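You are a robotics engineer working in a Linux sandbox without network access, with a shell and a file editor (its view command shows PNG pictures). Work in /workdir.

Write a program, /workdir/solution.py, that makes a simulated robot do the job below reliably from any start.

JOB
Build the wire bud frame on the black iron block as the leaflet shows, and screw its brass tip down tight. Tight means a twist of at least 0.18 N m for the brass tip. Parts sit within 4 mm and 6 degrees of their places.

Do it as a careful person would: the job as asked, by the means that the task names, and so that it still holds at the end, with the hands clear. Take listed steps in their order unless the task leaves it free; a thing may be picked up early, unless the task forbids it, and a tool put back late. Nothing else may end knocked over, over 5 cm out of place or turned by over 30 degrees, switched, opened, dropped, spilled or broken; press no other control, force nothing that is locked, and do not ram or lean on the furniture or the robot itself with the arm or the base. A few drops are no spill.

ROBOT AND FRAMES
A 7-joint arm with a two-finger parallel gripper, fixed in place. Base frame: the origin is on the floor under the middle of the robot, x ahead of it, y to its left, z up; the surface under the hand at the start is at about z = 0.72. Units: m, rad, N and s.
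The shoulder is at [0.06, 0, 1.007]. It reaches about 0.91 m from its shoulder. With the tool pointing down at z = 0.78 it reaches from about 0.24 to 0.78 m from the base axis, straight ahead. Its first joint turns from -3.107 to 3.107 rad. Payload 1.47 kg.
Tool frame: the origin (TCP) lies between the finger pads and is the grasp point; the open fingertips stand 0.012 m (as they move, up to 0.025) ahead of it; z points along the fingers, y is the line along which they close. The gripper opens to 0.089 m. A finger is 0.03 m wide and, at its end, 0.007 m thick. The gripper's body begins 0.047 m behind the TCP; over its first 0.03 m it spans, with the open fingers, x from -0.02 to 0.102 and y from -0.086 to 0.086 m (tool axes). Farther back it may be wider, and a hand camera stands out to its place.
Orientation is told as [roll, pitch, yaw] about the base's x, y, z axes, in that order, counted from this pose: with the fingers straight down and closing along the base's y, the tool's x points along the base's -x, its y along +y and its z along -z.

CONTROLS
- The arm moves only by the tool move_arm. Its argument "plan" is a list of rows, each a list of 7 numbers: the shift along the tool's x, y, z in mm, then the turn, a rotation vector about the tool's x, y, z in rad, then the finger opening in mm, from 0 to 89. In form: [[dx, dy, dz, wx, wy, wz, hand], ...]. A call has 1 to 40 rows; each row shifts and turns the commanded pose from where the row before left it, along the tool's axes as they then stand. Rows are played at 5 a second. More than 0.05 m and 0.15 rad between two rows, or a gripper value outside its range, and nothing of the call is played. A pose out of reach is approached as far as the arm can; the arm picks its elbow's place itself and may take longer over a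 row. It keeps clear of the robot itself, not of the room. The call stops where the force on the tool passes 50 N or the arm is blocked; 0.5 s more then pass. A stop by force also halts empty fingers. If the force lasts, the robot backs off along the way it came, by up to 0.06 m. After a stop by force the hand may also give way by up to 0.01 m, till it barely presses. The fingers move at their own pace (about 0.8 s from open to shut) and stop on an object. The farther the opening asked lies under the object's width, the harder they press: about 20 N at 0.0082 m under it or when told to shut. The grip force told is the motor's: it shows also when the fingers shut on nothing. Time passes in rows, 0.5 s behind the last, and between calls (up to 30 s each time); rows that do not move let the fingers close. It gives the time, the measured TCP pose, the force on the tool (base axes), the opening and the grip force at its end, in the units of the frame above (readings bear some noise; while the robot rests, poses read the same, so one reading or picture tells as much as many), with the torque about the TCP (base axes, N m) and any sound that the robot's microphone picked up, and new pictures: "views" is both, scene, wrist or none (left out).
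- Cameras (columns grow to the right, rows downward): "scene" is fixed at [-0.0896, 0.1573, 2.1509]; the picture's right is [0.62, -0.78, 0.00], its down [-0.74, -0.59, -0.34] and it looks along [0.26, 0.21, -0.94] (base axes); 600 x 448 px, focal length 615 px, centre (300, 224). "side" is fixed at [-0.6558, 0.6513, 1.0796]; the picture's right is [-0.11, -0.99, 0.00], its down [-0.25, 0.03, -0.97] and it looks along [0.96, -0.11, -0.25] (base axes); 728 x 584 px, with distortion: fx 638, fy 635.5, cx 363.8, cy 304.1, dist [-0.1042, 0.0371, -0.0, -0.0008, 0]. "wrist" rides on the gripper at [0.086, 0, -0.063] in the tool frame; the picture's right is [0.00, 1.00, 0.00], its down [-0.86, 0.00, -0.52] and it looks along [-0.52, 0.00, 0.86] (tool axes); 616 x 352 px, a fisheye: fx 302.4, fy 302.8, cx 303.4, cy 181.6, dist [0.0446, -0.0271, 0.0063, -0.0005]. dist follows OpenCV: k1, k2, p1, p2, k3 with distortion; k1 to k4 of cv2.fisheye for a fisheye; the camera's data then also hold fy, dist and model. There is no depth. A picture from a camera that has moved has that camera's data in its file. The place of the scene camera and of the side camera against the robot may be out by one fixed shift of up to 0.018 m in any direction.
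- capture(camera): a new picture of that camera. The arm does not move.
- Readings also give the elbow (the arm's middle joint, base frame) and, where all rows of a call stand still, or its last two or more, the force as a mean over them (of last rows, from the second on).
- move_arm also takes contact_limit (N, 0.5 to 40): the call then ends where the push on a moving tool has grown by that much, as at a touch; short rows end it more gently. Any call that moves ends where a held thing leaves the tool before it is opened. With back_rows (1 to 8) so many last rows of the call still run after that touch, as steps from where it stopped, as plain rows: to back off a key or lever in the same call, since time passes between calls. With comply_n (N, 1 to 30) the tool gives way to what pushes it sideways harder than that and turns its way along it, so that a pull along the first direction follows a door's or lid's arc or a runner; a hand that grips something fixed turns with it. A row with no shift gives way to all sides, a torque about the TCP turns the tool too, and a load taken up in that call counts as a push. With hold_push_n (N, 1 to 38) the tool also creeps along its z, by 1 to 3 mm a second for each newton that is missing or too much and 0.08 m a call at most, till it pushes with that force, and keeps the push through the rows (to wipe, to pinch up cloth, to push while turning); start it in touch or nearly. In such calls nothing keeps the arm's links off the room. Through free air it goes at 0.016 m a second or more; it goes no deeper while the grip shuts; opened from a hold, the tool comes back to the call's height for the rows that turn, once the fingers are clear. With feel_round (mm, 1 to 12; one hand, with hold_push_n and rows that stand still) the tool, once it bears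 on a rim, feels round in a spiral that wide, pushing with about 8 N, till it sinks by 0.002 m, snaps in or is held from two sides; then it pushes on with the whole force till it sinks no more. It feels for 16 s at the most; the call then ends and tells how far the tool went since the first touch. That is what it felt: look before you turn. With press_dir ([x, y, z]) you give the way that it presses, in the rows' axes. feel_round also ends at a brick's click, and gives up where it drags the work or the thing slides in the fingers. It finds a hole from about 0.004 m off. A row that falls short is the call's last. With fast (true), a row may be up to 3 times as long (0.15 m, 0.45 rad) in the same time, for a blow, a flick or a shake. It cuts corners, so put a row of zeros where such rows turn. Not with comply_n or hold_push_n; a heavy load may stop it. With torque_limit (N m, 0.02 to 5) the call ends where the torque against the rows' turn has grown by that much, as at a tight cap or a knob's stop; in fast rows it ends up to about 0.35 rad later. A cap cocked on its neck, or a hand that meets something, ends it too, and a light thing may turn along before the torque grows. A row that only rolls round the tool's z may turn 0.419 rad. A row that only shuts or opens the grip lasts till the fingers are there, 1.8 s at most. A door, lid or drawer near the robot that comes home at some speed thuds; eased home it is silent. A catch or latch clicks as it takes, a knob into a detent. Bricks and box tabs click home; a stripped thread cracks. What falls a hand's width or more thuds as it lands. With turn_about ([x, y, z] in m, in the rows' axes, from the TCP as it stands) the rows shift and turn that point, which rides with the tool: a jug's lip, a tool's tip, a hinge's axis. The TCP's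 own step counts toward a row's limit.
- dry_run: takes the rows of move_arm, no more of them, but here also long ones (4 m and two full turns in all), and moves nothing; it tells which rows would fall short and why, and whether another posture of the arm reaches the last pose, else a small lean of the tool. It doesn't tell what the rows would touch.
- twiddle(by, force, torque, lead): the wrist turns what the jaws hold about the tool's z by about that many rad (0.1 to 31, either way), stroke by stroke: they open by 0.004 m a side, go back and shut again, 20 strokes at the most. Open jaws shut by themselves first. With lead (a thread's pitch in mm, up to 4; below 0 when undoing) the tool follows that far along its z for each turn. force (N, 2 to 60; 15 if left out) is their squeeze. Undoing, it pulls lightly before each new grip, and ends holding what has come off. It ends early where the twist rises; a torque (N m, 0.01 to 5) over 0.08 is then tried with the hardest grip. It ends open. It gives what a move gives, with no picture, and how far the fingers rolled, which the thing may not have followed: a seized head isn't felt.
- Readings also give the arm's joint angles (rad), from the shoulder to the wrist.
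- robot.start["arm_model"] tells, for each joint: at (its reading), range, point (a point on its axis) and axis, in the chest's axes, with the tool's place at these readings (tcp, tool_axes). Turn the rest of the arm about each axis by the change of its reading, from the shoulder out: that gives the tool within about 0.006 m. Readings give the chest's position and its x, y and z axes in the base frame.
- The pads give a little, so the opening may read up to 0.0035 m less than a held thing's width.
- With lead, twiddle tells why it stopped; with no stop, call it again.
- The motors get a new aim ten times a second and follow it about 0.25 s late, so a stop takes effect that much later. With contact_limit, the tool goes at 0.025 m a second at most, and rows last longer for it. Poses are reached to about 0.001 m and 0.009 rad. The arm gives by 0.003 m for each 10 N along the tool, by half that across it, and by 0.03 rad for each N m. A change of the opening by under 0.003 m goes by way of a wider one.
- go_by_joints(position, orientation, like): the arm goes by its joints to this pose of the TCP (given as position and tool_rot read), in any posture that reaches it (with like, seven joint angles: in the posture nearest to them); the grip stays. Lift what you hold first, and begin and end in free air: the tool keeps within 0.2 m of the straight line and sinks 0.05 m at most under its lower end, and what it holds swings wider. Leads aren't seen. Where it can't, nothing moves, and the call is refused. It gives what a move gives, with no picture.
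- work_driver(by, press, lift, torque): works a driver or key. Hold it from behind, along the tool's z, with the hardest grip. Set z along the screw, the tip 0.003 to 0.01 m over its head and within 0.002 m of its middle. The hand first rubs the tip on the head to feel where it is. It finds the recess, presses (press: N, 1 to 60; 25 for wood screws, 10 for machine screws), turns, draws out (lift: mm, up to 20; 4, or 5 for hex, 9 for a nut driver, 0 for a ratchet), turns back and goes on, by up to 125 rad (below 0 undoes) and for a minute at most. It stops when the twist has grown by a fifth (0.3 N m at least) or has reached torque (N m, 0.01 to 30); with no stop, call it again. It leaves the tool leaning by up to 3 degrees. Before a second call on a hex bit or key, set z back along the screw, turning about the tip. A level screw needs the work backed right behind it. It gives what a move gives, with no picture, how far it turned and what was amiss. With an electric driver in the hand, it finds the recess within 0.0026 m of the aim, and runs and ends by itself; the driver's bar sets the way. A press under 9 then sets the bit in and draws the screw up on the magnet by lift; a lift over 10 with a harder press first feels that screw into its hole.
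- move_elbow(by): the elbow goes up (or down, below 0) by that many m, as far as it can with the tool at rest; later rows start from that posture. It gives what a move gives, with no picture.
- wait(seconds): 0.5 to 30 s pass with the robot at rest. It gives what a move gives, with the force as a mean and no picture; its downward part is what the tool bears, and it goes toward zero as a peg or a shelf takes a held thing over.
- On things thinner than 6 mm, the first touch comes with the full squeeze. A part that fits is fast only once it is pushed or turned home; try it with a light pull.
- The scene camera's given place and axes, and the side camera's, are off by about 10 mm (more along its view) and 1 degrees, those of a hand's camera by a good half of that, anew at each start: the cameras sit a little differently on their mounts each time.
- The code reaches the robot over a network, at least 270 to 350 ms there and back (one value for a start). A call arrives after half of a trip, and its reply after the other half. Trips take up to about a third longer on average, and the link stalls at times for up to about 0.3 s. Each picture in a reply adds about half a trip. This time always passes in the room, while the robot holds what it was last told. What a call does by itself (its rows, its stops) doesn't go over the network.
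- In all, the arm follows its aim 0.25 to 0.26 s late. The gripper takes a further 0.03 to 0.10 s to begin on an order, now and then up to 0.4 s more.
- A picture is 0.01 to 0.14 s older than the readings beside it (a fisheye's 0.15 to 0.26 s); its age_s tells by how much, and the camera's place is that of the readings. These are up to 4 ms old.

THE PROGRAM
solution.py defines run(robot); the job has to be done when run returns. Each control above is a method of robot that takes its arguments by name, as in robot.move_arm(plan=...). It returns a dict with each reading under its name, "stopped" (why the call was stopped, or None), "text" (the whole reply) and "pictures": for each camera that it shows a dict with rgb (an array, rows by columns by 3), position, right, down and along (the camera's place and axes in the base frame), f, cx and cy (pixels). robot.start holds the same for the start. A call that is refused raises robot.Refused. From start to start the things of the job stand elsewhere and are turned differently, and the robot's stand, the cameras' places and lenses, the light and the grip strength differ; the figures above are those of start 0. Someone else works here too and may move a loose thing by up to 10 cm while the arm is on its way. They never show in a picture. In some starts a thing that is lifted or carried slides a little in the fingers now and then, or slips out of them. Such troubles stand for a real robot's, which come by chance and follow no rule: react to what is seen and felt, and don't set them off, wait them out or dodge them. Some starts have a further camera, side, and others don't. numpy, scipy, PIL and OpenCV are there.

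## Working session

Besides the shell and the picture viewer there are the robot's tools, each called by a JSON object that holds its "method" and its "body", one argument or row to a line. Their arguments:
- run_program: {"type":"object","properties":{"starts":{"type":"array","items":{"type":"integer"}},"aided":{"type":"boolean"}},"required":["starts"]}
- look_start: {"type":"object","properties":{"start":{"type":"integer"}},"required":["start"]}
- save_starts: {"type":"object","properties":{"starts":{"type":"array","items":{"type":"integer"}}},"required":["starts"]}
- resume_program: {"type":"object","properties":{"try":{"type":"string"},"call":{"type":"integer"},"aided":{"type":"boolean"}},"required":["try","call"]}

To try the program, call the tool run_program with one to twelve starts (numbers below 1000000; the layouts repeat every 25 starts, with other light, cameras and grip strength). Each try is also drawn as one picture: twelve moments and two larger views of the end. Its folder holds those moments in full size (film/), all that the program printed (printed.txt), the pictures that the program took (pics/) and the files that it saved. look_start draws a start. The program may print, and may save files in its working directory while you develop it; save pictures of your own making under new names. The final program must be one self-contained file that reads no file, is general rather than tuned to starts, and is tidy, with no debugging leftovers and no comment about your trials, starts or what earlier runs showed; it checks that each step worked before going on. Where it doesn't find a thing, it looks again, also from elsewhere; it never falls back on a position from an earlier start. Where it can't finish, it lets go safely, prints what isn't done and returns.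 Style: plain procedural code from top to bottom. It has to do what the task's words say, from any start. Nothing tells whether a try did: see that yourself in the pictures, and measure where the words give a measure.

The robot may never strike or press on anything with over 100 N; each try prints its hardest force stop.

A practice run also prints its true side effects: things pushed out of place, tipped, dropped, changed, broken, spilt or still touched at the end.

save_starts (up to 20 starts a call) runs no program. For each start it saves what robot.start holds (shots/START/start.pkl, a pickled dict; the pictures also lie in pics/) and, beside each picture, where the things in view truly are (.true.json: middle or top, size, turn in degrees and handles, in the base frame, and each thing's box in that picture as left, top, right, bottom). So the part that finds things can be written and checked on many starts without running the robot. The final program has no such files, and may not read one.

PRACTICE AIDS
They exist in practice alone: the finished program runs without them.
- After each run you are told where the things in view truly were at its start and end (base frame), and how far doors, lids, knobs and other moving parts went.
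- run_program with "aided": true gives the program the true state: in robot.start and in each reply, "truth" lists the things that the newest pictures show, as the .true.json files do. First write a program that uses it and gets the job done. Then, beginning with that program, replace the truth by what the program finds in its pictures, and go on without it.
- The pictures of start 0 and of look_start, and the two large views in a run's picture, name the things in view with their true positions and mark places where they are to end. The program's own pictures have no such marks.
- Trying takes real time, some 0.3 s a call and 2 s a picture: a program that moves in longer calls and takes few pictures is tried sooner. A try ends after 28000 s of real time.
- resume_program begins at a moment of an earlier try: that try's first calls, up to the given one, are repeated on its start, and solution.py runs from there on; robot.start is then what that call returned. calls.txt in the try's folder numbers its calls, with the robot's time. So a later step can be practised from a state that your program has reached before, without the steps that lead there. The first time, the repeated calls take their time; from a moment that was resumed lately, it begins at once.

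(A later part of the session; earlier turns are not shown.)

```bash
cd /workdir && cat src/g_ribspot.py src/h_survey.py src/i_room.py
```

```text
# ---------------------------------------------------------------- seeing a fallen rib

def mark_wires(picture, place):
    """Adds to a picture, for eight directions, how much each pixel stands out as an unknown wire near a place."""
    tone = picture["tone"]
    scale = max(2.5, 1.0 + 0.65 * RIB.wire / pixel_size(picture, place[None]))
    pixels = np.stack(np.meshgrid(np.arange(tone.shape[1]), np.arange(tone.shape[0])), -1)
    unknown = np.ones(tone.shape[:2], np.uint8)
    for pixel in project(picture, obstacles(RIB)).round().astype(int):
        cv2.circle(unknown, tuple(pixel.tolist()), 3, 0, -1)
    sharp, wide = [], []
    for along in heading(np.arange(8) * np.pi / 8)[:, :2]:
        left, right = (look_up(picture, pixels + way * scale * along[::-1] * [-1, 1], "tone") for way in (-1, 1))
        ridge = {"ridge": np.nan_to_num(np.tanh(np.sqrt(((tone - left) * (tone - right)).sum(-1).clip(0)) / 1.5))}
        wire = np.nan_to_num(np.mean([look_up(ridge, pixels + step * along, "ridge") for step in range(-3, 4)], 0))
        sharp.append((wire - cv2.GaussianBlur(wire, (0, 0), 1.6 * scale)) * unknown)
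        spread = cv2.GaussianBlur(cv2.dilate(sharp[-1], np.ones((3, 3))), (0, 0), 0.6 * scale)
        wide.append(spread - cv2.GaussianBlur(spread, (0, 0), 2.8 * scale))
    picture.update(sharp=np.vstack(sharp), wide=np.vstack(wide), any=cv2.dilate(np.max(sharp, 0), np.ones((2, 2))))


def rib_match(pictures, centres, axes, layer="sharp"):
    """How well a rib in each of these poses follows the wires in the pictures; what is seen end-on counts for less."""
    every = 1 if layer == "sharp" else 2
    points = placed(centres, axes, RIB.points[::every])
    directions = placed(0 * centres, axes, RIB.directions[::every])
    matches = []
    for picture in pictures:
        if layer not in picture:
            mark_wires(picture, centres.mean(0))
        pixels, sights = project(picture, points), unit(points - camera(picture)[0])
        steps = project(picture, points + MM * directions) - pixels
        rows = len(picture["tone"])
        inside = (pixels[..., 1] > 0) & (pixels[..., 1] < rows - 1)
        pixels[..., 1] += rows * (np.round(np.arctan2(steps[..., 1], steps[..., 0]) * 8 / np.pi) % 8)
        wires = np.nan_to_num(look_up(picture, pixels, layer)) * inside * np.sqrt(1 - (sights * directions).sum(-1) ** 2)
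        facing = np.abs((axes[..., 1] * sights.mean(1)).sum(-1))
        matches.append(2.5 * wires.mean(1) * (0.3 + 2 * facing).clip(0, 1))
    return np.mean(matches, 0)


def wire_points(pictures, centre, half):
    """The points over the table near centre at which all pictures agree best on a wire."""
    step = 2.5 * MM
    floor = patch(at_height(centre, table_height()), 0.0, span(half, step), span(half, step))
    heights = np.arange(0.0, 0.26, step)
    wires = np.dstack([np.mean([np.sqrt(np.nan_to_num(sample(picture, floor + height * UP, "any")).clip(0))
                                for picture in pictures], 0) ** 2 for height in heights])
    under, near = (ground(floor, margin)[..., None] - table_height() for margin in (-step, step))
    wires *= (heights > under - step) & ((ground(floor)[..., None] < table_height() + 0.04) | (heights > near + step))
    peaks = np.argwhere(wires == ndimage.maximum_filter(wires, 3))
    rows, columns, levels = peaks[np.argsort(-wires[tuple(peaks.T)])[:1500]].T
    return floor[rows, columns] + heights[levels, None] * UP


def best_rated(rating, centres, axes, count):
    """The best of many poses, which are rated a few thousand at a time."""
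    ratings = [rating(centres[first:first + 3000], axes[first:first + 3000]) for first in range(0, len(centres), 3000)]
    order = np.argsort(-np.concatenate(ratings))[:count]
    return centres[order], axes[order]


def frames_along(lines, asides):
    across = unit(np.cross(lines, asides))
    return np.stack([unit(lines), across, np.cross(unit(lines), across)], -1)


def rib_guesses(points, count=300000):
    """Of many poses of a rib that pass through two of the points, those that pass near the most others."""
    random = np.random.default_rng(0)
    pairs = cKDTree(points).query_pairs(0.17, output_type="ndarray")
    pairs = pairs[np.linalg.norm(points[pairs[:, 0]] - points[pairs[:, 1]], axis=1) > 0.08]
    first, second = points[random.permuted(pairs[random.integers(len(pairs), size=count)], axis=1).T]
    own = RIB.points[np.argwhere(RIB.points[:, None, 2] < RIB.points[:, 2])]
    own = own[np.argsort(np.linalg.norm(own[:, 1] - own[:, 0], axis=1))]
    lengths = np.linalg.norm(second - first, axis=1) + random.normal(0, MM, count)
    low, high = own[np.searchsorted(np.linalg.norm(own[:, 1] - own[:, 0], axis=1), lengths)].swapaxes(0, 1)
    asides = np.where(random.random((count, 1)) < 0.5, UP, 0.0) * random.choice([-6, 6], (count, 1))
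    axes = (frames_along(second - first, asides + random.normal(size=(count, 3)))
            @ frames_along(high - low, np.eye(3)[1]).swapaxes(1, 2))
    centres = first - (axes @ low[..., None])[..., 0]
    step, corner = 2.5 * MM, points.min(0) - 0.02
    nearness = np.zeros(((points.max(0) + 0.02 - corner) / step).astype(int), np.float32)
    blob = np.exp(-(np.mgrid[-5:6, -5:6, -5:6] ** 2).sum(0) / 2.2 ** 2)
    for cell in ((points - corner) / step).round().astype(int):
        zone = tuple(slice(index - 5, index + 6) for index in cell)
        nearness[zone] = np.maximum(nearness[zone], blob)

    def rating(*poses):
        cells = ((placed(*poses, RIB.points[::4]) - corner) / step + 0.5).astype(int).clip(0, np.array(nearness.shape) - 1)
        return nearness[tuple(cells.T)].mean(0)

    return best_rated(rating, centres, axes, 15000)


def rough_rib(pictures, pose):
    return best_pose(lambda *poses: rib_match(pictures, *poses, "wide"), pose, [0.005] * 3, [0.05, 0.05, 0.2], pose, 6)


def fit_rib(pictures, pose):
    return fit_part(pictures, RIB, pose, [0.002] * 3, [0.02, 0.02, 0.08])


def spot_rib(pictures, centre, half):
    """The match and the pose of a rib that lies or leans near centre, other than the standing ones."""
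    for picture in pictures:
        mark_wires(picture, centre)
    many, guesses = rib_guesses(wire_points(pictures, centre, half)), []
    for guess in zip(*best_rated(lambda *poses: rib_match(pictures, *poses, "wide"), *many, 1000)):
        if len(guesses) < 20 and all(np.linalg.norm(guess[0] - other[0])
                                     + 0.02 * np.linalg.norm(guess[1] - other[1]) > 0.02 for other in guesses):
            guesses.append(guess)
    rough = sorted((rough_rib(pictures, pose) for pose in guesses), key=lambda fit: -fit[0])
    note('rough', np.array([fit[0] for fit in rough[:8]]) * 100)
    return best_of(fit_rib(pictures, pose) for _, pose in rough[:3])

# ---------------------------------------------------------------- finding the work

def find_block():
    """Looks along the table until the block shows; its grey tells the camera's colour cast. Gives a picture of it."""
    start = bearing(S.pose[0])
    for attempt, way in enumerate((0.6 * start, 0.0, 0.6, -0.6, 1.2, -1.2, 0.3, -0.3, 0.9, -0.9)):
        target = at_height(SHOULDER + 0.56 * heading(way), 0.75)
        pose = viewpoint(target, 0.44, way, 0.5, 1.08)
        if attempt == 0:
            go_by_joints(*pose)
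        picture = look_from(pose)
        score, block, yaw = spot_block(picture, target, 0.45)
        if score > 0.1:
            picture = look_from(viewpoint(block, 0.42, bearing(block), 0.35, 1.05))
            score, S.block, S.yaw = spot_block(picture, block, 0.15)
            if score > 0.15:
                grey = np.nanmedian(sample(picture, S.block + circle(0.05, 0.0, 90)[None])[0], 0)
                S.balance = grey.mean() / grey
                note('balance', score, S.balance)
                return wrist_picture()
    raise Unfinished("the iron block was not found")


def block_views(twist):
    """Poses all round the block, two of them leaning, from which the camera's mount can be told."""
    way = bearing(S.block)
    poses = []
    for yaw, slant, lean in ((2.3, 0.3, 0), (1.1, 0.55, 0.4), (0, 0.1, 0), (-1.1, 0.55, -0.4), (-2.3, 0.3, 0)):
        place, axes = viewpoint(S.block, 0.36 + 0.1 * abs(lean), way + yaw + twist, slant, 1.02)
        swing = turn(heading(way) * lean)
        poses.append((S.block + swing @ (place - S.block), swing @ axes))
    return poses


def find_board(picture, side):
    """Finds one parts board roughly, and gives a picture taken from above it."""
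    score, centre, yaw = spot_board(picture, side)
    if score < 0.3:
        centre, yaw = S.block + side * 0.28 * heading(bearing(S.block) + np.pi / 2), bearing(S.block)
    for distance in (0.38, 0.44, 0.40, 0.48, 0.38):
        picture = look_from(viewpoint(centre, distance, yaw, 0.3, 1.02))
        score, found, turned = spot_board(picture, side)
        if score > 0.5 and np.linalg.norm(found - centre) < 0.04:
            return picture
        if score > 0.2:
            centre, yaw = found, turned
    raise Unfinished("a parts board was not found")


def measure_board(side, picture=None):
    """Notes the place of a parts board and of its holders, from a picture of it or from new ones."""
    centre, yaw = spot_board(picture, side)[1:] if picture else S.boards[side]
    for twist in (0.0, 0.2, -0.2, 0.5):
        picture = picture or look_from(viewpoint(centre, 0.38, yaw + twist, 0.3, clear_height()))
        found, turned, agreeing = fit_board(picture, *spot_board(picture, side)[1:])
        note('board', side, found * 1000, np.degrees(turned), agreeing)
        if agreeing >= 60:
            S.boards[side] = found, turned
            for holder in S.holders:
                if holder.side == side:
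                    holder.foot, holder.yaw = on_board(side, *holder.spot), turned
            return
        picture = None
    raise Unfinished("a parts board could not be measured")


def survey():
    """Finds the block, the two boards and the leaflet, and how the hand's camera sits on its mount."""
    move(at_height(S.pose[0], max(S.pose[0][2], 1.13)))
    first = find_block()
    left = find_board(first, 1)
    pictures = [first, left] + [look_from(pose) for pose in block_views(0.0)]
    right = find_board(first, -1)
    pictures.append(right)
    for twist in (0.4, -0.4, None):
        count, scatter = fit_mount(pictures)
        note('mount', count, scatter, S.mount * 1000, S.block * 1000, np.degrees(S.yaw))
        if count >= 30 and scatter < 0.4:
            break
        if twist is None:
            raise Unfinished("the block's slots could not be measured")
        pictures = [look_from(pose) for pose in block_views(twist)]
    ways = sorted(S.yaw + np.arange(8) * np.pi / 4, key=lambda way: wrap(way - bearing(S.block)))
    S.slots = [SimpleNamespace(foot=S.block + SLOT_MIDDLE * heading(way) - SLOT_DEPTH * UP, yaw=way, depth=SLOT_DEPTH,
                               filled=False) for pair in zip(ways[4:], ways[3::-1]) for way in pair]
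    S.holders = [SimpleNamespace(side=side, spot=spot, depth=HOLDER_HEIGHT - BOARD_HEIGHT, filled=True)
                 for spot in HOLDERS for side in (1, -1)]
    measure_board(1, left)
    measure_board(-1, right)
    S.poses = {ring.name: at_home(ring) for ring in RINGS}
    score, S.leaflet = spot_leaflet(pictures)
    note('leaflet', score, S.leaflet[0] * 1000, np.degrees(S.leaflet[1]))
    if score < 0.3:
        S.leaflet = (on_table(0.115, 0.05), table_yaw())


def at_home(ring):
    height = BOARD_HEIGHT if ring is BAND else RAIL_HEIGHT
    return at_height(on_board(*ring.home), table_height() + height + ring.half), np.eye(3)


def on_board(side, outward, inward):
    """The point of a board that lies so far from its middle, away from the robot and toward the block."""
    centre, yaw = S.boards[side]
    return centre + outward * heading(yaw) - side * inward * heading(yaw + np.pi / 2)



# ---------------------------------------------------------------- what is in the way

def table_yaw():
    return (S.boards[1][1] + S.boards[-1][1]) / 2


def on_table(outward, leftward):
    """The point of the table that lies so far from the block, away from the robot and to the left."""
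    return at_height(S.block + outward * heading(table_yaw()) + leftward * heading(table_yaw() + np.pi / 2),
                     table_height())


def ground(points, margin=0.0):
    """The height of the table, the boards, the block or the leaflet within margin of each point."""
    heights = BLOCK_HEIGHT * (np.linalg.norm((points - S.block)[..., :2], axis=-1) < BLOCK_RADIUS + margin)
    for side, (centre, yaw) in S.boards.items():
        outward, inward = (points - centre) @ heading(yaw), (points - centre) @ heading(yaw - side * np.pi / 2)
        boxes = ([((0, 0), BOARD_HALF, BOARD_HEIGHT)] + [(*rail, RAIL_HEIGHT) for rail in RAILS[side]]
                 + [(holder, HOLDER_HALF, HOLDER_HEIGHT) for holder in HOLDERS])
        for middle, half, height in boxes:
            beyond = np.maximum(np.abs(outward - middle[0]) - half[0], np.abs(inward - middle[1]) - half[1])
            heights = np.maximum(heights, height * (beyond < margin))
    edge, yaw = S.leaflet
    behind, aside = (points - edge) @ heading(yaw) + margin, (points - edge) @ heading(yaw + np.pi / 2)
    under = (np.abs(aside) < LEAFLET_HALF + margin) & (behind < LEAFLET_DEPTH + 2 * margin)
    return table_height() + np.maximum(heights, under * np.minimum(behind * LEAFLET_SLOPE, LEAFLET_HEIGHT))


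def standing(stand):
    """The pose of a rib that stands upright in a slot or a holder."""
    axes = turn(UP * stand.yaw)
    return stand.foot - axes @ RIB_FOOT, axes


def obstacles(but, stands=None):
    """Points on the rod, on the standing ribs and on all parts but one."""
    rod = S.block + np.linspace(0, ROD_HEIGHT, 30)[:, None, None] * UP + circle(0.004, 0.0, 3)
    ribs = [placed(*standing(stand), RIB.points) for stand in (S.slots + S.holders if stands is None else stands)
            if stand.filled]
    parts = [placed(*S.poses[part.name], part.points) for part in PARTS if part is not but and part.name in S.poses]
    return np.vstack([*rod, *ribs, *parts])


def fingertip(opening):
    """How far the fingers' ends stand ahead of the TCP; they swing on links 55 mm long."""
    return (55 * np.sqrt(1 - ((opening - 18) / 110) ** 2) - 30.5) * MM


def hand_boxes(openings):
    """For each opening, boxes round one half of the hand: four on the finger, knuckle, body, camera, wrist."""
    side, end = openings / 2, fingertip(openings) / MM
    boxes = [(-15, side, end - 17, 15, side + 7, end), (-15, side, end - 42, 15, side + 13, end - 17),
             (-15, side, end - 58, 15, side + 20, end - 42), (-15, side, -47, 15, side + 34, end - 58),
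             (-13, 0, -90, 13, np.maximum(52, side + 42), -47), (-22, 0, -90, 22, 40, -47),
             (22, 0, -100, 110, 20, -54), (-45, 0, -290, 45, 50, -90)]
    return np.stack([np.stack(np.broadcast_arrays(side, *box)[1:], -1) for box in boxes], 1) * MM


def box_points(boxes):
    """Points on each of the hand's boxes and on its mirror image."""
    parts = np.stack(np.meshgrid(np.linspace(0, 1, 5), (0, 1), (0, 1)), -1).reshape(-1, 3)
    points = boxes[..., None, :3] * (1 - parts) + boxes[..., None, 3:] * parts
    return np.concatenate([points, points * [1, -1, 1]], -2)


def crowding(room, wanted):
    """The cost of having less room than is wanted; from BLOCKED on there is none."""
    return 3 * (1 - room / wanted).clip(0, 1) ** 2 + (room < 0) * (BLOCKED - 2000 * room)


def cost_of_points(points, places, axes, openings):
    """For each tool pose, the cost of the hand's and the forearm's nearness to some points."""
    local = (points - places[:, None]) @ axes
    local[..., 1] = np.abs(local[..., 1])
    costs = np.zeros(len(places))
    for box, wanted in zip(hand_boxes(openings).swapaxes(0, 1), HAND_ROOM):
        beyond = np.maximum(box[:, None, :3] - local, local - box[:, None, 3:])
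        room = np.maximum(np.maximum(beyond[..., 0], beyond[..., 1]), beyond[..., 2]).min(1)
        costs += crowding(room - 1.5 * MM, wanted)
    return costs + crowding(cKDTree(points).query(forearm(places, axes))[0].min(1) - FOREARM_RADIUS, 0.02)


def cost_of_ground(places, axes, openings):
    """For each tool pose, the cost of the hand's and the forearm's nearness to the ground."""
    costs = np.zeros(len(places))
    for box, wanted in zip(box_points(hand_boxes(openings)).swapaxes(0, 1), HAND_ROOM):
        points = placed(places, axes, box)
        room = [(points[..., 2] - ground(points, margin)).min(1) for margin in (0.2 * wanted, wanted)]
        costs += crowding(np.minimum(room[0], room[1].clip(0.3 * wanted)), wanted)
    arm = forearm(places, axes)
    return costs + crowding((arm[..., 2] - ground(arm, 0.04)).min(1) - FOREARM_RADIUS, 0.02)


def forearm(places, axes):
    """Points along the forearm for each tool pose, with the elbow up."""
    arm = places - SHOULDER
    across = unit(arm - axes[..., 2] * (arm * axes[..., 2]).sum(-1, keepdims=True))
    wrist = arm - 0.247 * axes[..., 2] - 0.076 * across
    reach = np.linalg.norm(wrist, axis=-1, keepdims=True)
    rise = np.arccos(np.clip((reach ** 2 + 0.351 ** 2 - 0.298 ** 2) / (2 * 0.351 * reach), -1, 1))
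    upward = unit(UP - wrist * wrist[:, 2:] / reach ** 2)
    toward_elbow = np.sin(rise) * upward - np.cos(rise) * wrist / reach
    return SHOULDER + wrist[:, None] + np.linspace(0, 0.3, 7)[:, None] * toward_elbow[:, None]


def cost_of_posture(places, axes):
    """For each tool pose, the cost of a stretched arm, a twisted wrist and a long turn to get there."""
    costs = crowding(0.647 - stretch(places, axes), 0.012)
    for index, pose in enumerate(zip(places, axes)):
        lean, roll = lean_and_roll(*pose)
        inward = lean @ heading(bearing(pose[0]) + np.pi / 2)
        costs[index] += (0.3 * abs(roll) + 5 * max(0.0, abs(roll) - 2.4) + 30 * max(0.0, inward - 0.5)
                         + 0.5 * np.linalg.norm(turn_of(S.pose[1].T @ pose[1])))
    return costs


def hindrance(places, axes, opening, points, heights=(0.03, 0.07, 0.14)):
    """For each tool pose, the cost of coming down to it from these heights, past the ground and the points."""
    points = points[np.linalg.norm(level(places.mean(0)) - points * [1, 1, 0], axis=1) < 0.5]
    stages = [(places, axes)]
    for height in heights:
        stages.append(map(np.array, zip(*(within_reach(*pose, 0.645) for pose in zip(places + height * UP, axes)))))
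    openings = np.broadcast_to(opening, len(places))
    costs = [cost_of_ground(*stage, openings) + cost_of_points(points, *stage, openings) for stage in map(tuple, stages)]
    return np.max(costs, 0) + cost_of_posture(places, axes)


def cheapest(costs, further):
    """The lowest total cost among some choices, and its index; further gives the rest of the cost for some indices."""
    best, order = (np.inf, 0), np.argsort(costs)
    for batch in np.split(order, np.arange(60, len(order), 60))[:25]:
        if costs[batch[0]] >= best[0]:
            break
        totals = costs[batch] + further(batch)
        best = min(best, (totals.min(), batch[totals.argmin()]))
    return best
```

```bash
cd /workdir && cat src/j_grip.py
```

```text
# ---------------------------------------------------------------- finding a part

def fit_on_level(pictures, part, pose, tilt, height):
    """The best fit of a round part that rests on level ground, with its axis so tilted and its middle so high."""
    axes = axes_about(np.cos(tilt) * UP + np.sin(tilt) * unit(level(pose[1][:, 2])))
    under = pose[0] + circle((part.radius - 0.002) * np.cos(tilt), 0.0, 72)
    centre = at_height(pose[0], ground(under).max() + height)
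    return fit_part(pictures, part, (centre, axes), [0.002, 0.002, 0.0003], [0.0, 0.0, 0.06 * tilt],
                    (centre, np.eye(3)), rounds=8)


def refit(pictures, part, pose):
    """Refines the pose of a part; a round one counts as resting on level ground if that fits about as well."""
    if part is RIB:
        return fit_resting(pictures, RIB, pose, [0.001] * 3, [0.015, 0.015, 0.05])[1]
    tilt = min(0.12, 0.003 / part.radius)
    free = fit_resting(pictures, part, pose, [0.002] * 3, [tilt, tilt, 0.0])
    rests = TIP_ON_ITS_SIDE if part is TIP and free[1][1][2, 2] < 0.5 else [(0.0, part.half)]
    flat = best_of(fit_on_level(pictures, part, free[1], *rest) for rest in rests)
    note('refit', part.name, free[0], flat[0], 'tilt', np.degrees(angle_between(free[1][1][:, 2], UP)), (free[1][0] - flat[1][0]) * 1000)
    return flat[1] if flat[0] > 0.95 * free[0] else free[1]


def two_views(target, part, distance=0.33):
    """Takes two pictures of a place from well apart, along lines of sight that little stands in."""
    yaws = span(2.4, 0.4)
    poses = [viewpoint(target, distance, bearing(target) + yaw, 0.5, clear_height()) for yaw in yaws]
    sights = np.array([unit(place + axes @ CAMERA_AT - target) for place, axes in poses])
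    offsets = obstacles(part) - target
    along = offsets @ sights.T
    aside = np.sqrt(np.abs((offsets ** 2).sum(1, keepdims=True) - along ** 2))
    costs = 0.1 * ((aside < 0.03) & (along > 0.03)).sum(0) + 0.2 * np.abs(yaws)
    pairs = costs[:, None] + costs + 10 * (0.85 - np.arccos((sights @ sights.T).clip(-1, 1))).clip(0)
    pair = sorted(np.unravel_index(pairs.argmin(), pairs.shape), key=lambda index: -np.trace(S.pose[1].T @ poses[index][1]))
    return [look_from(poses[index]) for index in pair]


def confirm(part, place, half):
    """Looks closely for a part near a place, and notes its pose. Gives the pictures, or None if it is not there."""
    S.tag = 'stereo'
    pictures = two_views(place, part)
    score, pose = spot_round_part(pictures, part, place, half)
    note('stereo', part.name, score, place * 1000, pose and pose[0] * 1000, pose and pose[1][:, 2])
    if score < part.match:
        return None
    S.poses[part.name] = refit(pictures, part, pose)
    return pictures


def on_frame(part):
    """Looks for a part on the frame, and notes its pose. Gives the pictures, or None if it is not there."""
    seat = S.block + part.seat * UP
    S.tag = 'check'
    pictures = [look_from(viewpoint(seat, 0.26, bearing(seat) + yaw, 0.55, S.block[2] + 0.30)) for yaw in (0.9, -0.9)]
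    tilt = 0.02 if part is SMALL_HOOP else min(0.06, 0.004 / part.radius)
    score, pose = fit_part(pictures, part, (seat, np.eye(3)), [0.002, 0.002, 0.004], [tilt, tilt, 0.0])
    if score < 0.95 * part.match:
        askew = best_of(fit_part(pictures, part, (seat + 0.015 * UP, axes_about(unit(UP + 0.25 * aside))), [0.005] * 3,
                                 [0.1, 0.1, 0.0]) for aside in circle(1.0, 0.0, 6)[1:])
        if askew[0] > max(part.match, score + 0.05):
            score, pose = askew
    note('onframe', part.name, score, (pose[0] - seat) * 1000, np.degrees(angle_between(pose[1][:, 2], UP)))
    if score < (0.68 if part is BAND else 0.83) * part.match:
        return None
    S.poses[part.name] = pose
    return pictures


def find_part(part):
    """Looks for a part where it was last seen, then all along the table, and notes its pose. Gives the pictures."""
    rise()
    S.opening = 10.0
    last = S.poses.pop(part.name, (None,))[0]
    places, pictures = [(on_table(outward, leftward), yaw) for outward, leftward, yaw in TABLE_SWEEP], None
    if last is not None:
        if np.linalg.norm(level(last - S.block)) < BLOCK_RADIUS:
            pictures = on_frame(part)
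        last = at_height(last, table_height() + 0.02)
        pictures = pictures or confirm(part, last, part.radius + 0.11)
        places = [(last, 0.0)] + sorted(places, key=lambda place: np.linalg.norm(place[0] - last))
    for place, yaw in places * 2:
        if pictures:
            return pictures
        S.tag = 'search'
        picture = look_from(viewpoint(place, 0.38, bearing(place) + yaw, 0.45, clear_height()))
        score, pose = spot_round_part([picture], part, place, 0.33)
        note('search', part.name, score, pose and pose[0] * 1000)
        if score > 0.9 * part.match:
            pictures = confirm(part, pose[0], part.radius + 0.05)
    raise Unfinished(f"the {part.name} was not found")


# ---------------------------------------------------------------- choosing a grip

def pinched(part):
    """Whether a part is too wide to span, and is taken by its rim."""
    return part is BAND or part is LARGE_HOOP


def open_for(width):
    return min(89.0, width + (14.0 if width == RIB_WIDTH else 22.0))


def can_stand(lean):
    """Whether the hand clears the table when it stands up a part that it holds with this lean."""
    return -0.55 < lean < 1.25


def grip_choices(part, centre, axis):
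    """Ways to take a round part: the point between the pads, square tool axes, a lean from these, and its cost."""
    first = unit(np.cross(axis, UP if axis[2] < 0.999 else heading(table_yaw())))
    for angle in np.arange(36) * np.pi / 18:
        closing = turn(axis * angle) @ first
        square = np.stack([np.cross(closing, -axis), closing, -axis], 1)
        if not pinched(part):
            for lean in span(3.1, 0.1):
                off = abs(lean - (0.5 if part is SMALL_HOOP else 0.0))
                yield centre, square, lean, 5 * off + (off > 0.05) * (6 if part is TIP else 1) + 8 * (not can_stand(lean))
            continue
        for side in (-1, 1):
            for outward in (0.0,) if part is BAND else (0.0, 0.1):
                awkward = 8 * (0.1 - outward) + side * closing @ heading(bearing(centre))
                for lean in span(0.6, 0.2):
                    yield (centre + side * part.radius * closing, square @ turn([side * outward, 0, 0]), lean,
                           1 + awkward + 6 * abs(lean))


def end_choices(centre, axis):
    """Ways to take the tip by its base and its point, where there is no room beside it, like grip_choices."""
    way = unit(axis[2] * axis - UP)
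    for closing, lean in product((axis, -axis), span(1.0, 0.1)):
        yield centre + np.mean(TIP.side) * way, np.stack([np.cross(closing, way), closing, way], 1), lean, 25 + 3 * abs(lean)


def lowest_gap(places, axes, width):
    """For each tool pose, the least room under the fingertips while they shut from open to this width."""
    tips = box_points(hand_boxes(np.array([width, (width + open_for(width)) / 2, open_for(width)])))[:, 0]
    tips = placed(places, axes, tips.reshape(-1, 3))
    return (tips[..., 2] - ground(tips, 0.003)).min(1)


def cost_of_hold(lines, places, axes, width):
    """For each tool pose, the cost of pads that cover little of the line of points that they are to bear on."""
    local = (lines - places[:, None]) @ axes
    within = np.minimum(fingertip(width) - local[..., 2], 0.013 - np.abs(local[..., 0]))
    hold = (within / 0.005).clip(0, 1).mean(1)
    return 12 * (1 - hold) ** 2 + BLOCKED * (hold < 0.15) + 20 * np.abs(local[..., 0].mean(1))


def best_grip(part, choices, width, others):
    """The cost and the tool pose of the best of some grips on a part, with the hand clear of the other points."""
    choices = [(*choice, shift) for choice in choices for shift in span(0.015, 0.005)
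               if (choice[1] @ [np.sin(choice[2]), 0, np.cos(choice[2])])[2] < -0.45]
    if not choices:
        return np.inf, None
    points, squares, leans, costs, shifts = (np.array(column) for column in zip(*choices))
    axes = squares @ turn(leans[:, None] * [0, 1, 0])
    corners = points - part.reach * squares[..., 2] + shifts[:, None] * squares[..., 0]
    places = corners + np.where(leans < 0, -0.015, 0.015)[:, None] * axes[..., 0] - fingertip(width) * axes[..., 2]
    lines = points[:, None] - np.linspace(*part.side, 5)[:, None] * squares[:, None, :, 2]
    under = lowest_gap(places, axes, width)
    clear, touching = (places + (room - under).clip(0)[:, None] * UP for room in (2.5 * MM, 0.3 * MM))
    holds = np.array([cost_of_hold(lines, clear, axes, width), cost_of_hold(lines, touching, axes, width) + 2])
    places = np.where(holds.argmin(0)[:, None], touching, clear)
    costs += holds.min(0) + BLOCKED * (stretch(places, axes) > 0.647)
    for place, tool in S.missed:
        costs += 12 * (np.linalg.norm(places - place, axis=1) < 0.015) * (np.abs(axes[..., 1] @ tool[:, 1]) > 0.97)
    cost, best = cheapest(costs, lambda some: hindrance(places[some], axes[some], open_for(width), others))
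    note('plan', part.name, width, 'cost', cost, costs[best], 'gap', lowest_gap(places[best:best + 1], axes[best:best + 1], width) * 1000, 'lean', leans[best], np.linalg.norm(lean_and_roll(places[best], axes[best])[0]), 'roll', lean_and_roll(places[best], axes[best])[1])
    return cost, (places[best], axes[best])


def best_way(part, ways, others):
    """Like best_grip, for several sets of choices that each have their width; opens for the best."""
    cost, grip, S.width = min(((*best_grip(part, choices, width, others), width) for choices, width in ways),
                              key=lambda plan: plan[0])
    S.opening = open_for(S.width)
    return cost, grip


def plan_grip(part):
    """The cost and the tool pose of the best grip on a round part."""
    centre, axes = S.poses[part.name]
    ways = [(grip_choices(part, centre, axes[:, 2]), part.width)]
    if part is TIP:
        ways.append((end_choices(centre, axes[:, 2]), TIP_LENGTH))
    return best_way(part, ways, obstacles(part))


# ---------------------------------------------------------------- picking a part up

def hover(pose, height):
    """Goes to a height over a pose, from above unless the tool is nearly there, and takes a picture."""
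    place, axes = within_reach(pose[0] + height * UP, pose[1], 0.645)
    if np.linalg.norm(level(place - S.pose[0])) > 0.03 or np.linalg.norm(turn_of(S.pose[1].T @ axes)) > 0.3:
        rise()
        play(arc(S.pose, within_reach(at_height(place, max(place[2], clear_height() + 0.02)), pose[1])))
        elbow_up()
    play(carry(np.zeros(3), [place], pose[1], limit=0.645))
    elbow_up()
    play([], 3, views="wrist")
    return wrist_picture()


def approach(part, pictures, plan):
    """Comes down over a part, looking on the way. Gives the tool pose of the grip, or None if there is none."""
    cost, grip = plan()
    for height in (0.13, 0.05, 0.05, 0.05):
        if cost >= BLOCKED:
            return None
        S.tag = 'hover'
        pictures = pictures + [hover(grip, height)]
        centre, axes = S.poses[part.name] = refit(pictures, part, S.poses[part.name])
        newest = match(pictures[-1:], part, centre[None], axes[None])[0]
        note('hover', part.name, newest, centre * 1000, axes[:, 2])
        if newest < 0.55 * part.match:
            return None
        before, (cost, grip) = grip, plan()
        if height < 0.1 and np.linalg.norm(turn_of(before[1].T @ grip[1])) < 0.2 and cost < BLOCKED:
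            return grip
    if cost >= BLOCKED:
        return None
    hover(grip, 0.05)
    return grip


def close_on(grip, squeeze=12.0):
    """Goes down to a grip, feeling for the ground where that is near, and shuts the fingers. True if they hold."""
    place, axes = grip
    shallow = lowest_gap(place[None], axes[None], S.width)[0] < 2 * MM
    push = dict(hold_push_n=2.0) if shallow else {}
    S.tag = 'reach'
    play(carry(np.zeros(3), [place + 0.035 * UP], axes, limit=0.645))
    play(carry(np.zeros(3), [place + 0.002 * shallow * UP], axes, limit=0.648), contact_limit=4.0)
    if shallow and np.linalg.norm(reading()[0] - place) < 0.005:
        fingers(S.opening, 5, **push)
        note('touch', (reading()[0] - place) * 1000, np.array(S.reply['wrist_force']))
    if np.linalg.norm(reading()[0] - place) < 0.005:
        S.tag = 'shut'
        fingers(max(0.0, S.width - squeeze), 4, views="wrist", **push)
        note('shut', gap(), np.array(S.reply['wrist_force']), (reading()[0] - place) * 1000)
        if abs(gap() - S.width) < 3.5:
            S.missed = []
            return True
        fingers(open_for(S.width))
    note('MISSED', (reading()[0] - place) * 1000, S.reply['stopped'])
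    S.missed.append(grip)
    return False


def pick(part):
    """Finds a round part and grips it; gives its pose in the tool's axes."""
    for _ in range(8):
        grip = approach(part, find_part(part), lambda: plan_grip(part))
        if grip and close_on(grip):
            centre, axes = S.poses.pop(part.name)
            middle, axis = in_tool(centre), reading()[1].T @ axes[:, 2]
            if not pinched(part) and S.width == part.width:
                middle[1], axis[1] = 0.0, 0.0
            return middle, axes_about(unit(axis))
    raise Unfinished(f"the {part.name} could not be gripped")


# ---------------------------------------------------------------- holding a part

class Lost(Exception):
    """The part has left the fingers."""


def check_grip():
    if abs(gap() - S.width) > 3.5:
        raise Lost


def pinch_point(part, held):
    """The point of a held ring that lies between the pads."""
    return min(placed(*held, circle(part.radius, max(part.wires), 360)),
               key=lambda point: np.linalg.norm(point - [0.0, 0.0, 0.015]))


def see_held(part, held):
    """Checks that the part is still in the fingers, and measures in the newest picture how it sits there now."""
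    check_grip()
    if part is TIP:
        return held
    place, axes = reading()
    pivot, shifts, tilts, swings = np.array([0.0, 0.0, 0.015]), [0.003, 0.0003, 0.003], [0.005, 0.07, 0.0], []
    if pinched(part):
        pivot, shifts, tilts = pinch_point(part, held), [0.004, 0.001, 0.003], [0.06, 0.04, 0.0]
        swings = [(np.sign(held[0][1]) * angle, 0, 0) for angle in np.arange(0.2, 1.5, 0.2)]
    elif part is SMALL_HOOP:
        tilts, swings = [0.0] * 3, [(0, angle, 0) for angle in span(0.9, 0.15)]

    def fit(swing):
        centre, turned = swung(held, pivot, swing)
        return fit_part([picture], part, (place + axes @ centre, axes @ turned), shifts, tilts,
                        (place + axes @ pivot, axes))

    picture = wrist_picture()
    fits = [fit(np.zeros(3))]
    if fits[0][0] < 0.8 * part.match:
        fits += [(score - 0.06, pose) for score, pose in map(fit, swings)]
    score, (centre, turned) = best_of(fits)
    note('held', part.name, score, fits[0][0], 'moved', (in_tool(centre) - held[0]) * 1000, np.degrees(np.cross(held[1][:, 2], axes.T @ turned[:, 2])), gap())
    return (in_tool(centre), axes.T @ turned) if score > 0.3 else held


def levelled(held, yaw):
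    """Tool axes that hold a part's axis upright, with the fingers closing along yaw."""
    axis = held[1][:, 2]
    closing = unit(np.array([0.0, 1.0, 0.0]) - axis[1] * axis)
    return turn(UP * yaw) @ np.stack([closing, np.cross(axis, closing), axis])


def lift(part, held, toward):
    """Lifts the held part and carries it toward a place, short of the frame. Gives how it then sits in the fingers."""
    middle, start = held[0], where(held[0])
    away = level((start if np.linalg.norm(level(toward - S.block)) < 0.1 else toward) - S.block)
    stop = at_height(S.block + unit(away) * min(np.linalg.norm(away), 0.21), clear_height() + 0.007)
    S.tag = 'carry'
    poses = line(S.pose, holding(middle, start + 0.03 * UP, S.pose[1], 0.645), 0.01)
    poses += carry(middle, [at_height(start, stop[2])], S.pose[1], poses[-1], 0.645)
    poses += arc(poses[-1], holding(middle, stop, S.pose[1]))
    play(poses, still=3, views="wrist")
    return see_held(part, held)


def bring(part, held, place, axes):
    """Carries the lifted part over everything and lowers it to a place. Gives how it then sits in the fingers."""
    S.tag = 'bring'
    poses = arc(S.pose, holding(held[0], at_height(place, max(place[2], clear_height() + 0.007)), axes))
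    play(poses + carry(held[0], [place], axes, poses[-1], 0.645), still=3, views="wrist")
    return see_held(part, held)


def let_go(part, held):
    """Opens the fingers, draws them up and away, and notes where the part was left."""
    S.tag = 'release'
    S.poses[part.name] = where(held[0]), reading()[1] @ held[1]
    fingers(min(89.0, S.width + 12), 3)
    move(S.pose[0] + 0.03 * unit(UP - S.pose[1][:, 2]), step=0.015)
    rise()
```

```bash
cd /workdir && cat src/k_steps.py src/l_ribs.py
```

```text
# ---------------------------------------------------------------- putting a part down to take it anew

def plan_setting(part, held, places, attitudes, heights=(0.03, 0.07, 0.14)):
    """The cheapest way to hold a part at one of the places with one of the tool's axes: cost, place and axes."""
    spots, axes = (np.array(column) for column in zip(*((place, axes) for place in places for axes in attitudes)))
    others = obstacles(part)
    crowded = [crowding(np.linalg.norm((others - place)[:, :2], axis=1).min() - part.radius, 0.03)
               + 20 * ramp(stretch(place + 0.01 * UP, TOOL_DOWN), 0.62, 0.66) + 5 * np.linalg.norm(place - S.pose[0])
               if len(places) > 1 else 0.0 for place in places]
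    pointing = (axes @ held[1][:, 2] * heading(bearing(S.block))).sum(1)
    costs = np.repeat(crowded, len(attitudes)) + 3 * (1 + pointing)
    cost, best = cheapest(costs, lambda some: hindrance(spots[some] - axes[some] @ held[0], axes[some],
                                                        min(89.0, S.width + 12), others, heights))
    note('setting', part.name, cost, spots[best] * 1000, 'roll', lean_and_roll(spots[best], axes[best])[1])
    return cost, spots[best], axes[best]


def all_round(axes, count=24):
    return [turn(UP * 2 * np.pi * step / count) @ axes for step in range(count)]


def put_back_ring(ring, held):
    """Lays a ring on its own place on the board. One that hangs askew is set down on its low edge and hinged flat."""
    pivot, way = np.array([0.0, 0.0, 0.015]), np.array([0.0, 1.0, 0.0])
    if pinched(ring):
        pivot, way = pinch_point(ring, held), np.array([1.0, 0.0, 0.0])
    droop = np.arctan2(np.cross(UP, held[1][:, 2]) @ way, -held[1][2, 2])
    flat = swung(held, pivot, way * droop)
    _, home, axes = plan_setting(ring, flat, [at_home(ring)[0]], all_round(levelled(flat, table_yaw()), 4))
    low = max(placed(*held, ring.points), key=lambda point: point[2])
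    hinge = home + axes @ turn(way * droop) @ (low - held[0])
    slope = np.clip(droop, -0.7, 0.7)
    first = axes @ turn(way * (droop - slope))
    bring(ring, held, hinge + first @ (held[0] - low) + 0.02 * UP, first)
    S.tag = 'hinge'
    touch_down(0.04)
    note('hinge', droop, (where(low) - hinge) * 1000)
    start = where(pivot)
    steps = []
    for share in np.linspace(0, 1, 10):
        grip, _ = swung((start, axes), hinge, axes @ way * slope * share)
        tool = axes @ turn(way * (droop - slope) * (1 - share))
        steps.append((grip - tool @ pivot + 0.001 * UP, tool))
    play(steps, contact_limit=15.0)
    note('hinged', S.reply['stopped'], (where(flat[0]) - home) * 1000)
    let_go(ring, flat)


def put_down(part, held):
    """Puts the cup or the tip on a free part of a board: standing if the grip allows, else on its side."""
    lean = np.arctan2(held[1][0, 2], -held[1][2, 2])
    if S.width != part.width:
        attitude, height = upright(0.0), part.radius
    elif can_stand(lean):
        attitude, height = levelled(held, 0.0), part.half
    else:
        attitude, height = upright(0.0) @ turn([0, lean - np.sign(lean) * np.pi / 2, 0]), part.radius
    _, spot, axes = plan_setting(part, held, [on_board(*spot) + height * UP for spot in FREE_SPOTS], all_round(attitude))
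    held = bring(part, held, spot + 0.015 * UP, axes)
    S.tag = 'putdown'
    move(S.pose[0] - (where(held[0])[2] - spot[2] + 0.006) * UP, contact_limit=2.0)
    note('putdown', lean, (where(held[0]) - spot) * 1000)
    let_go(part, held)


# ---------------------------------------------------------------- band, hoops, cup and tip

def seat_of(part):
    return S.block + part.seat * UP


def seated(part):
    """Looks at the frame and tells whether a part sits in its place."""
    if not on_frame(part):
        return False
    centre, axes = S.poses[part.name]
    miss = centre - seat_of(part)
    return (np.linalg.norm(level(miss)) < 0.0045 and abs(miss[2]) < 0.006
            and abs(axes[2, 2]) > np.cos(0.07 + 0.001 / part.radius))


def lined_up(ring, held):
    """The middle of a held ring. Pads that pinch its rim squarely turn it until that lies on their closing line."""
    middle, axis = held[0], held[1][:, 2]
    if not pinched(ring) or abs(axis[0]) > 0.15:
        return middle
    inward = np.sign(middle[1]) * unit(np.array([0.0, 1.0, 0.0]) - axis[1] * axis)
    return pinch_point(ring, held) * [0, 0, 1] + ring.pinch_radius * inward - max(ring.wires) * axis


def lower_ring(ring, held, yaw):
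    """Lowers a ring over the frame onto its prongs, centres it there and lets it go. False if it does not go down."""
    seat = seat_of(ring)
    for _ in range(3):
        top, middle = S.pose[0][2], lined_up(ring, held)
        S.tag = 'lower'
        play(carry(middle, [at_height(seat, where(middle)[2]), seat + 0.07 * UP], levelled(held, yaw)), still=2)
        aim(middle, seat)
        move(S.pose[0] + (seat[2] - 0.001 - where(middle)[2]) * UP, contact_limit=2.5, views="wrist")
        note('lowered', ring.name, (where(middle) - seat) * 1000, S.reply['stopped'] is not None, gap(), (middle - held[0]) * 1000)
        check_grip()
        if where(middle)[2] < seat[2] + 0.012:
            aim(middle, seat)
            note('centred', (where(middle) - seat) * 1000, np.array(S.reply['wrist_force']))
            let_go(ring, held)
            return True
        play(carry(np.zeros(3), [at_height(S.pose[0], top)], S.pose[1]), still=3, views="wrist")
        held = see_held(ring, held)
    return False


def touch_stud(part, held, offset):
    """Lowers a part onto the stud, aiming so far off its axis. Gives how high over its seat the part stops."""
    seat = seat_of(part)
    S.tag = 'stud'
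    aim(held[0], seat + offset)
    miss = where(held[0]) - seat
    move(S.pose[0] + (seat[2] - 0.004 - where(held[0])[2]) * UP, step=0.002, contact_limit=3.0)
    note('stud', part.name, offset[:2] * 1000, miss[:2] * 1000, where(held[0])[2] * 1000, gap())
    check_grip()
    return where(held[0])[2] - seat[2]


def feel_tip(held, yaw):
    """Sets the tip's rim on the stud's end, to learn whether it has slid in the fingers. Gives how it is held."""
    sag = touch_stud(TIP, held, 0.005 * heading(yaw)) - (ROD_HEIGHT + TIP.half - TIP.seat)
    move(S.pose[0] + 0.003 * UP, still=2, views="wrist")
    place, axes = reading()
    middle = held[0] + [0.0, 0.0, sag]
    if sag > 1.5 * MM:
        score, pose = fit_part([wrist_picture()], TIP, (where(middle), np.eye(3)), [0.002, 0.0, 0.0], [0.0] * 3,
                               (place, axes), rounds=4)
        middle = in_tool(pose[0]) if score > 0.4 else middle
    note('feel', sag * 1000, (middle - held[0]) * 1000)
    return middle, held[1]


def onto_stud(part, held, yaw):
    """Feels for the stud with the cup or the tip; the tip's thread is started. Gives how it then is held, or None."""
    rim = S.block + (ROD_HEIGHT + part.half) * UP
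    play(carry(held[0], [rim + 0.012 * UP], levelled(held, yaw), limit=0.64), still=2)
    if part is TIP:
        held = feel_tip(held, yaw)
    for attempt, (across, along) in enumerate(STUD_PROBES):
        height = touch_stud(part, held, (across * heading(yaw) + along * heading(yaw + np.pi / 2)) * MM)
        if height < (0.007 if part is CUP else 0.009) and (part is CUP or start_thread()):
            return held
        move(S.pose[0] + 0.004 * UP, still=2, views="wrist")
        if attempt % 4 == 3:
            held = see_held(part, held)
            play(carry(held[0], [rim + 0.008 * UP], levelled(held, yaw), limit=0.64), still=2)
    return None


def start_thread():
    """Turns the tip on the stud by most of a turn, under a light push. True if it then resists a pull."""
    S.tag = 'start'
    stroke = 0.14 * np.arange(1, 33)[:, None] * UP
    play([swung(S.pose, S.block, -step) for step in stroke], hold_push_n=4.0)
    S.pose = low = reading()
    check_grip()
    caught = not move(low[0] + 0.009 * UP, step=MM, contact_limit=4.0)
    note('start', low[0] * 1000, caught, (reading()[0] - low[0]) * 1000)
    if caught:
        move(low[0] + 0.5 * MM * UP)
    else:
        play([swung(S.pose, S.block, step) for step in stroke], still=2)
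    return caught


def screw_down():
    """Takes the started tip squarely and turns it until it is tight."""
    fingers(TIP.width + 14)
    play(arc(S.pose, (at_height(S.block, S.pose[0][2]), upright(bearing(S.block)))), still=2)
    aim(np.zeros(3), S.block)
    for _ in range(4):
        S.tag = 'screw'
        S.reply = S.robot.twiddle(by=20.0, force=15.0, torque=TWIST, lead=THREAD_PITCH)
        S.pose, S.opening = reading(), gap()
        note('twiddle', S.reply['text'].splitlines()[-3:], S.pose[0] * 1000)
        if "rose to the torque" in S.reply["text"]:
            return
        if "on nothing" in S.reply["text"]:
            break
    raise Unfinished("the brass tip does not tighten")


def fit_on_frame(part, held):
    """Sets the lifted part in its place. False, with the part still held, if that cannot be done with this grip."""
    if angle_between(held[1][:, 2], -UP) > (0.05 if part is TIP else 0.85):
        return False
    seat = seat_of(part)
    yaws = [bearing(seat) - np.pi / 2 + 2.2] if part is TIP else S.yaw + (np.arange(8) + 0.5) * np.pi / 4
    cost, _, axes = plan_setting(part, held, [seat + 0.008 * UP], [levelled(held, yaw) for yaw in yaws], (0.03,))
    if cost >= BLOCKED and part is not BAND and part is not TIP:
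        return False
    yaw = angle_of(axes[:, 1])
    held = bring(part, held, S.block + (ROD_HEIGHT + 0.012 + max(part.half, 0.016 * (part in RINGS))) * UP, axes)
    if part in RINGS:
        return angle_between(held[1][:, 2], -UP) < 0.95 and lower_ring(part, held, yaw)
    held = onto_stud(part, held, yaw)
    if held is None:
        return False
    if part is TIP:
        screw_down()
    let_go(part, held)
    return True


def set_part(part):
    """Takes a ring, the cup or the tip to its place on the frame, trying anew where it is lost or badly held."""
    for _ in range(12):
        held = pick(part)
        try:
            held = lift(part, held, S.block)
            if not fit_on_frame(part, held):
                rise()
                (put_back_ring if part in RINGS else put_down)(part, held)
            elif part is CUP or seated(part):
                S.poses[part.name] = seat_of(part), np.eye(3)
                return
            elif part is TIP:
                break
        except Lost:
            note('LOST', part.name, S.reply['text'].splitlines()[-1][:60], S.reply['position'])
            let_go(part, held)
    raise Unfinished(f"the {part.name} is not in its place")


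# ---------------------------------------------------------------- the ribs

def on_rib(foot, axes, offsets):
    """A point of a rib, given its foot and the axes of a tool that would grip it squarely."""
    return foot + offsets[0] * axes[:, 0] - offsets[1] * axes[:, 2]


def rib_tilt(stand):
    """How far the newest picture shows the rib in a slot or a holder to tilt outward; None if it shows none."""
    axes = upright(stand.yaw)
    expected = on_rib(stand.foot, axes, RIB_PRONG)
    seen, contrast = prong_end(wrist_picture(), expected + 0.008 * axes[:, 0], axes[:, 0], axes[:, 1], 0.017, 0.006)
    note('look', (seen - expected) @ axes * 1000, contrast)
    return float((seen - expected) @ axes[:, 0] / 0.064) if contrast > 0.85 else None


def rib_grip(stand, tilt=0.0):
    """The tool pose that grips the rib in a slot or a holder."""
    axes = turn(heading(stand.yaw + np.pi / 2) * tilt) @ upright(stand.yaw)
    return within_reach(on_rib(stand.foot, axes, RIB_GRIP), axes, 0.642)


def grip_rib(stand, tilt=0.0):
    """Comes down over a standing rib and shuts the fingers on it. True if they hold it."""
    S.opening = 28.0
    place, axes = rib_grip(stand, tilt)
    play(arc(S.pose, within_reach(at_height(place, clear_height()), axes)))
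    elbow_up()
    S.tag = 'down'
    if not play(carry(np.zeros(3), [place], axes, limit=0.642)):
        return False
    S.tag = 'closed'
    fingers(0.0, 3, views="wrist")
    return 1.5 < gap() < 5.0


def let_go_of_rib():
    fingers(16.0, 2)
    rise()


def stands_upright(stand):
    """Checks by eye, and in doubt by touch, that a rib stands in a slot or a holder; rights it if it is wedged."""
    missed = False
    for _ in range(5):
        S.tag = 'over'
        look_from(within_reach(at_height(rib_grip(stand)[0], clear_height()), upright(stand.yaw)))
        tilt = None if missed else rib_tilt(stand)
        stand.filled = True
        if tilt is not None and abs(tilt) < 0.045:
            return True
        missed = not grip_rib(stand, tilt or 0.0)
        felt = 0.0 if missed else rib_tilt(stand) or 0.0
        if abs(felt) >= 0.045:
            S.tag = 'right'
            play(line(S.pose, rib_grip(stand, (tilt or 0.0) - felt), 0.006))
        let_go_of_rib()
        if abs(felt) < 0.045 and not (missed and tilt):
            stand.filled = not missed
            return stand.filled
    raise Unfinished("a rib does not stand upright")


def held_prong():
    """Where the held rib's lowest prong ends, along the tool's x; None if it is not seen."""
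    place, axes = reading()
    expected = place + axes @ np.array([RIB_PRONG[0] - RIB_GRIP[0], 0.0, RIB_GRIP[1] - RIB_PRONG[1]])
    seen, contrast = prong_end(wrist_picture(), expected, axes[:, 0], axes[:, 1], 0.014, 0.002)
    note('prong', (in_tool(seen) - in_tool(expected)) * 1000, contrast)
    return in_tool(seen)[0] if contrast > 0.6 else None


def check_rib():
    if gap() < S.opening + 1.0:
        raise Lost


def carry_rib(foot, stand):
    """Lifts the gripped rib and brings it just over a slot or a holder, a little outward of it."""
    beside = stand.foot + stand.depth * UP + 0.025 * heading(stand.yaw)
    high = S.block[2] + RIB_HEIGHT + 0.011
    S.tag = 'lift'
    poses = line(S.pose, (S.pose[0] + 0.024 * UP, S.pose[1]), 0.008)
    poses += carry(foot, [at_height(where(foot), high)], S.pose[1], poses[-1])
    poses += arc(poses[-1], holding(foot, at_height(beside, high), upright(stand.yaw)))
    poses += carry(foot, [beside + 0.040 * UP], upright(stand.yaw), poses[-1], 0.64)
    if not play(poses, still=3, views="wrist") or gap() < 1.0:
        raise Lost


def lower_foot(foot, stand, depth, force=3.0):
    """Lowers the rib's foot to a depth under the mouth of a slot, or until it meets something. Gives its depth."""
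    mouth = stand.foot[2] + stand.depth
    S.tag = 'push'
    move(S.pose[0] - (where(foot)[2] - mouth + depth) * UP, contact_limit=force)
    check_rib()
    return mouth - where(foot)[2]


def feel_sag(foot, axes, stand):
    """Touches the rib's foot down beside a slot. Gives how much lower it hangs than was thought."""
    beside = stand.foot + stand.depth * UP + 0.007 * heading(stand.yaw + np.pi / 2)
    play(carry(foot, [beside + 0.040 * UP], axes, limit=0.643))
    sag = 0.5 * MM - lower_foot(foot, stand, 0.008, 2.0)
    move(S.pose[0] + 0.005 * UP, still=2, views="wrist")
    return sag


def goes_home(foot, stand):
    """Tries the rib's foot on the slot below it and pushes it home; if it does not go in, lifts it again."""
    depth = lower_foot(foot, stand, stand.depth + 0.004)
    note('depth', depth * 1000, gap())
    if depth < 0.005:
        move(S.pose[0] + (depth + 0.005) * UP, still=2, views="wrist")
    elif depth < stand.depth - 0.003:
        lower_foot(foot, stand, stand.depth + 0.002, 6.0)
    return depth >= 0.005


def insert_rib(foot, square, stand, before=None):
    """Feels for the slot with the foot of a rib that is held by its faces. True if the rib went in.

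    square are the tool's axes for an upright rib; before is where the prong was seen when the rib was gripped.
    """
    outward, aside = heading(stand.yaw), heading(stand.yaw + np.pi / 2)
    mouth, slid = stand.foot + stand.depth * UP, 0.0
    sag = max(0.0, feel_sag(foot, square, stand))
    for along, across in SLOT_PROBES:
        now = None if before is None else held_prong()
        slid = slid if now is None else now - before
        shift = 1.6 * (slid - 0.26 * sag) * (max(abs(slid), sag / 3) > 0.7 * MM) + along * MM
        point = foot + (shift * outward - sag * UP) @ square
        axes = turn(aside * max(0.0, shift - 0.002) / RIB_GRIP[1]) @ square
        target = mouth + across * MM * aside
        S.tag = 'aim'
        play(carry(point, [target + 0.005 * UP], axes, limit=0.643), still=2)
        aim(point, target, outward)
        note('probe', along, across, 'slid', slid * 1000, 'sag', sag * 1000, 'shift', shift * 1000)
        if goes_home(point, stand):
            return True
    return False


def move_rib(source, target):
    """Takes the rib from one slot or holder to another. Where it falls on the way, that is noted."""
    for _ in range(3):
        if not stands_upright(source):
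            return
        S.fallen, S.width = source.foot, RIB_THICKNESS
        if grip_rib(source):
            foot, before = in_tool(source.foot) * [1, 0, 1], held_prong()
            try:
                carry_rib(foot, target)
                if not insert_rib(foot, upright(target.yaw), target, before):
                    source.filled = False
                    return lay_rib_down((foot - upright(0.0).T @ RIB_FOOT, upright(0.0).T))
            except Lost:
                note('LOST', S.reply['text'].splitlines()[-1][:50], S.reply['position'], [(t['centre'], t['tilt']) for t in S.reply.get('truth') or [] if t['name'] == 'wire rib' and t['tilt'] > 2])
                S.fallen = where(foot)
            else:
                S.tag = 'open'
                source.filled, S.fallen = False, target.foot
                let_go_of_rib()
                stands_upright(target)
                return
        let_go_of_rib()
    source.filled = False


def move_next_rib():
    """Fills the next slot, from the far side to the near one, out of the next holder on its own side."""
    slot = [slot.filled for slot in S.slots].index(False)
    full = [index for index, holder in enumerate(S.holders) if holder.filled]
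    move_rib(S.holders[min(full, key=lambda index: ((index - slot) % 2, index))], S.slots[slot])


def ribs_in(stands):
    return sum(stand.filled for stand in stands)


def set_ribs():
    """Stands all ribs in the slots. A fallen one comes first; if it is hidden or hemmed in, the others do."""
    disturbed = put_off = False
    for _ in range(40):
        if ribs_in(S.slots + S.holders) < len(S.slots):
            disturbed = True
            try:
                recover_rib()
            except Unfinished as trouble:
                note('PUT OFF', trouble)
                if put_off or not ribs_in(S.holders):
                    raise
                put_off, fallen = True, S.fallen
                for _ in range(ribs_in(S.holders)):
                    move_next_rib()
                S.fallen = fallen
        elif ribs_in(S.holders):
            move_next_rib()
        elif not disturbed or all([stands_upright(slot) for slot in S.slots]):
            return
    raise Unfinished("not all ribs stand in their slots")
```

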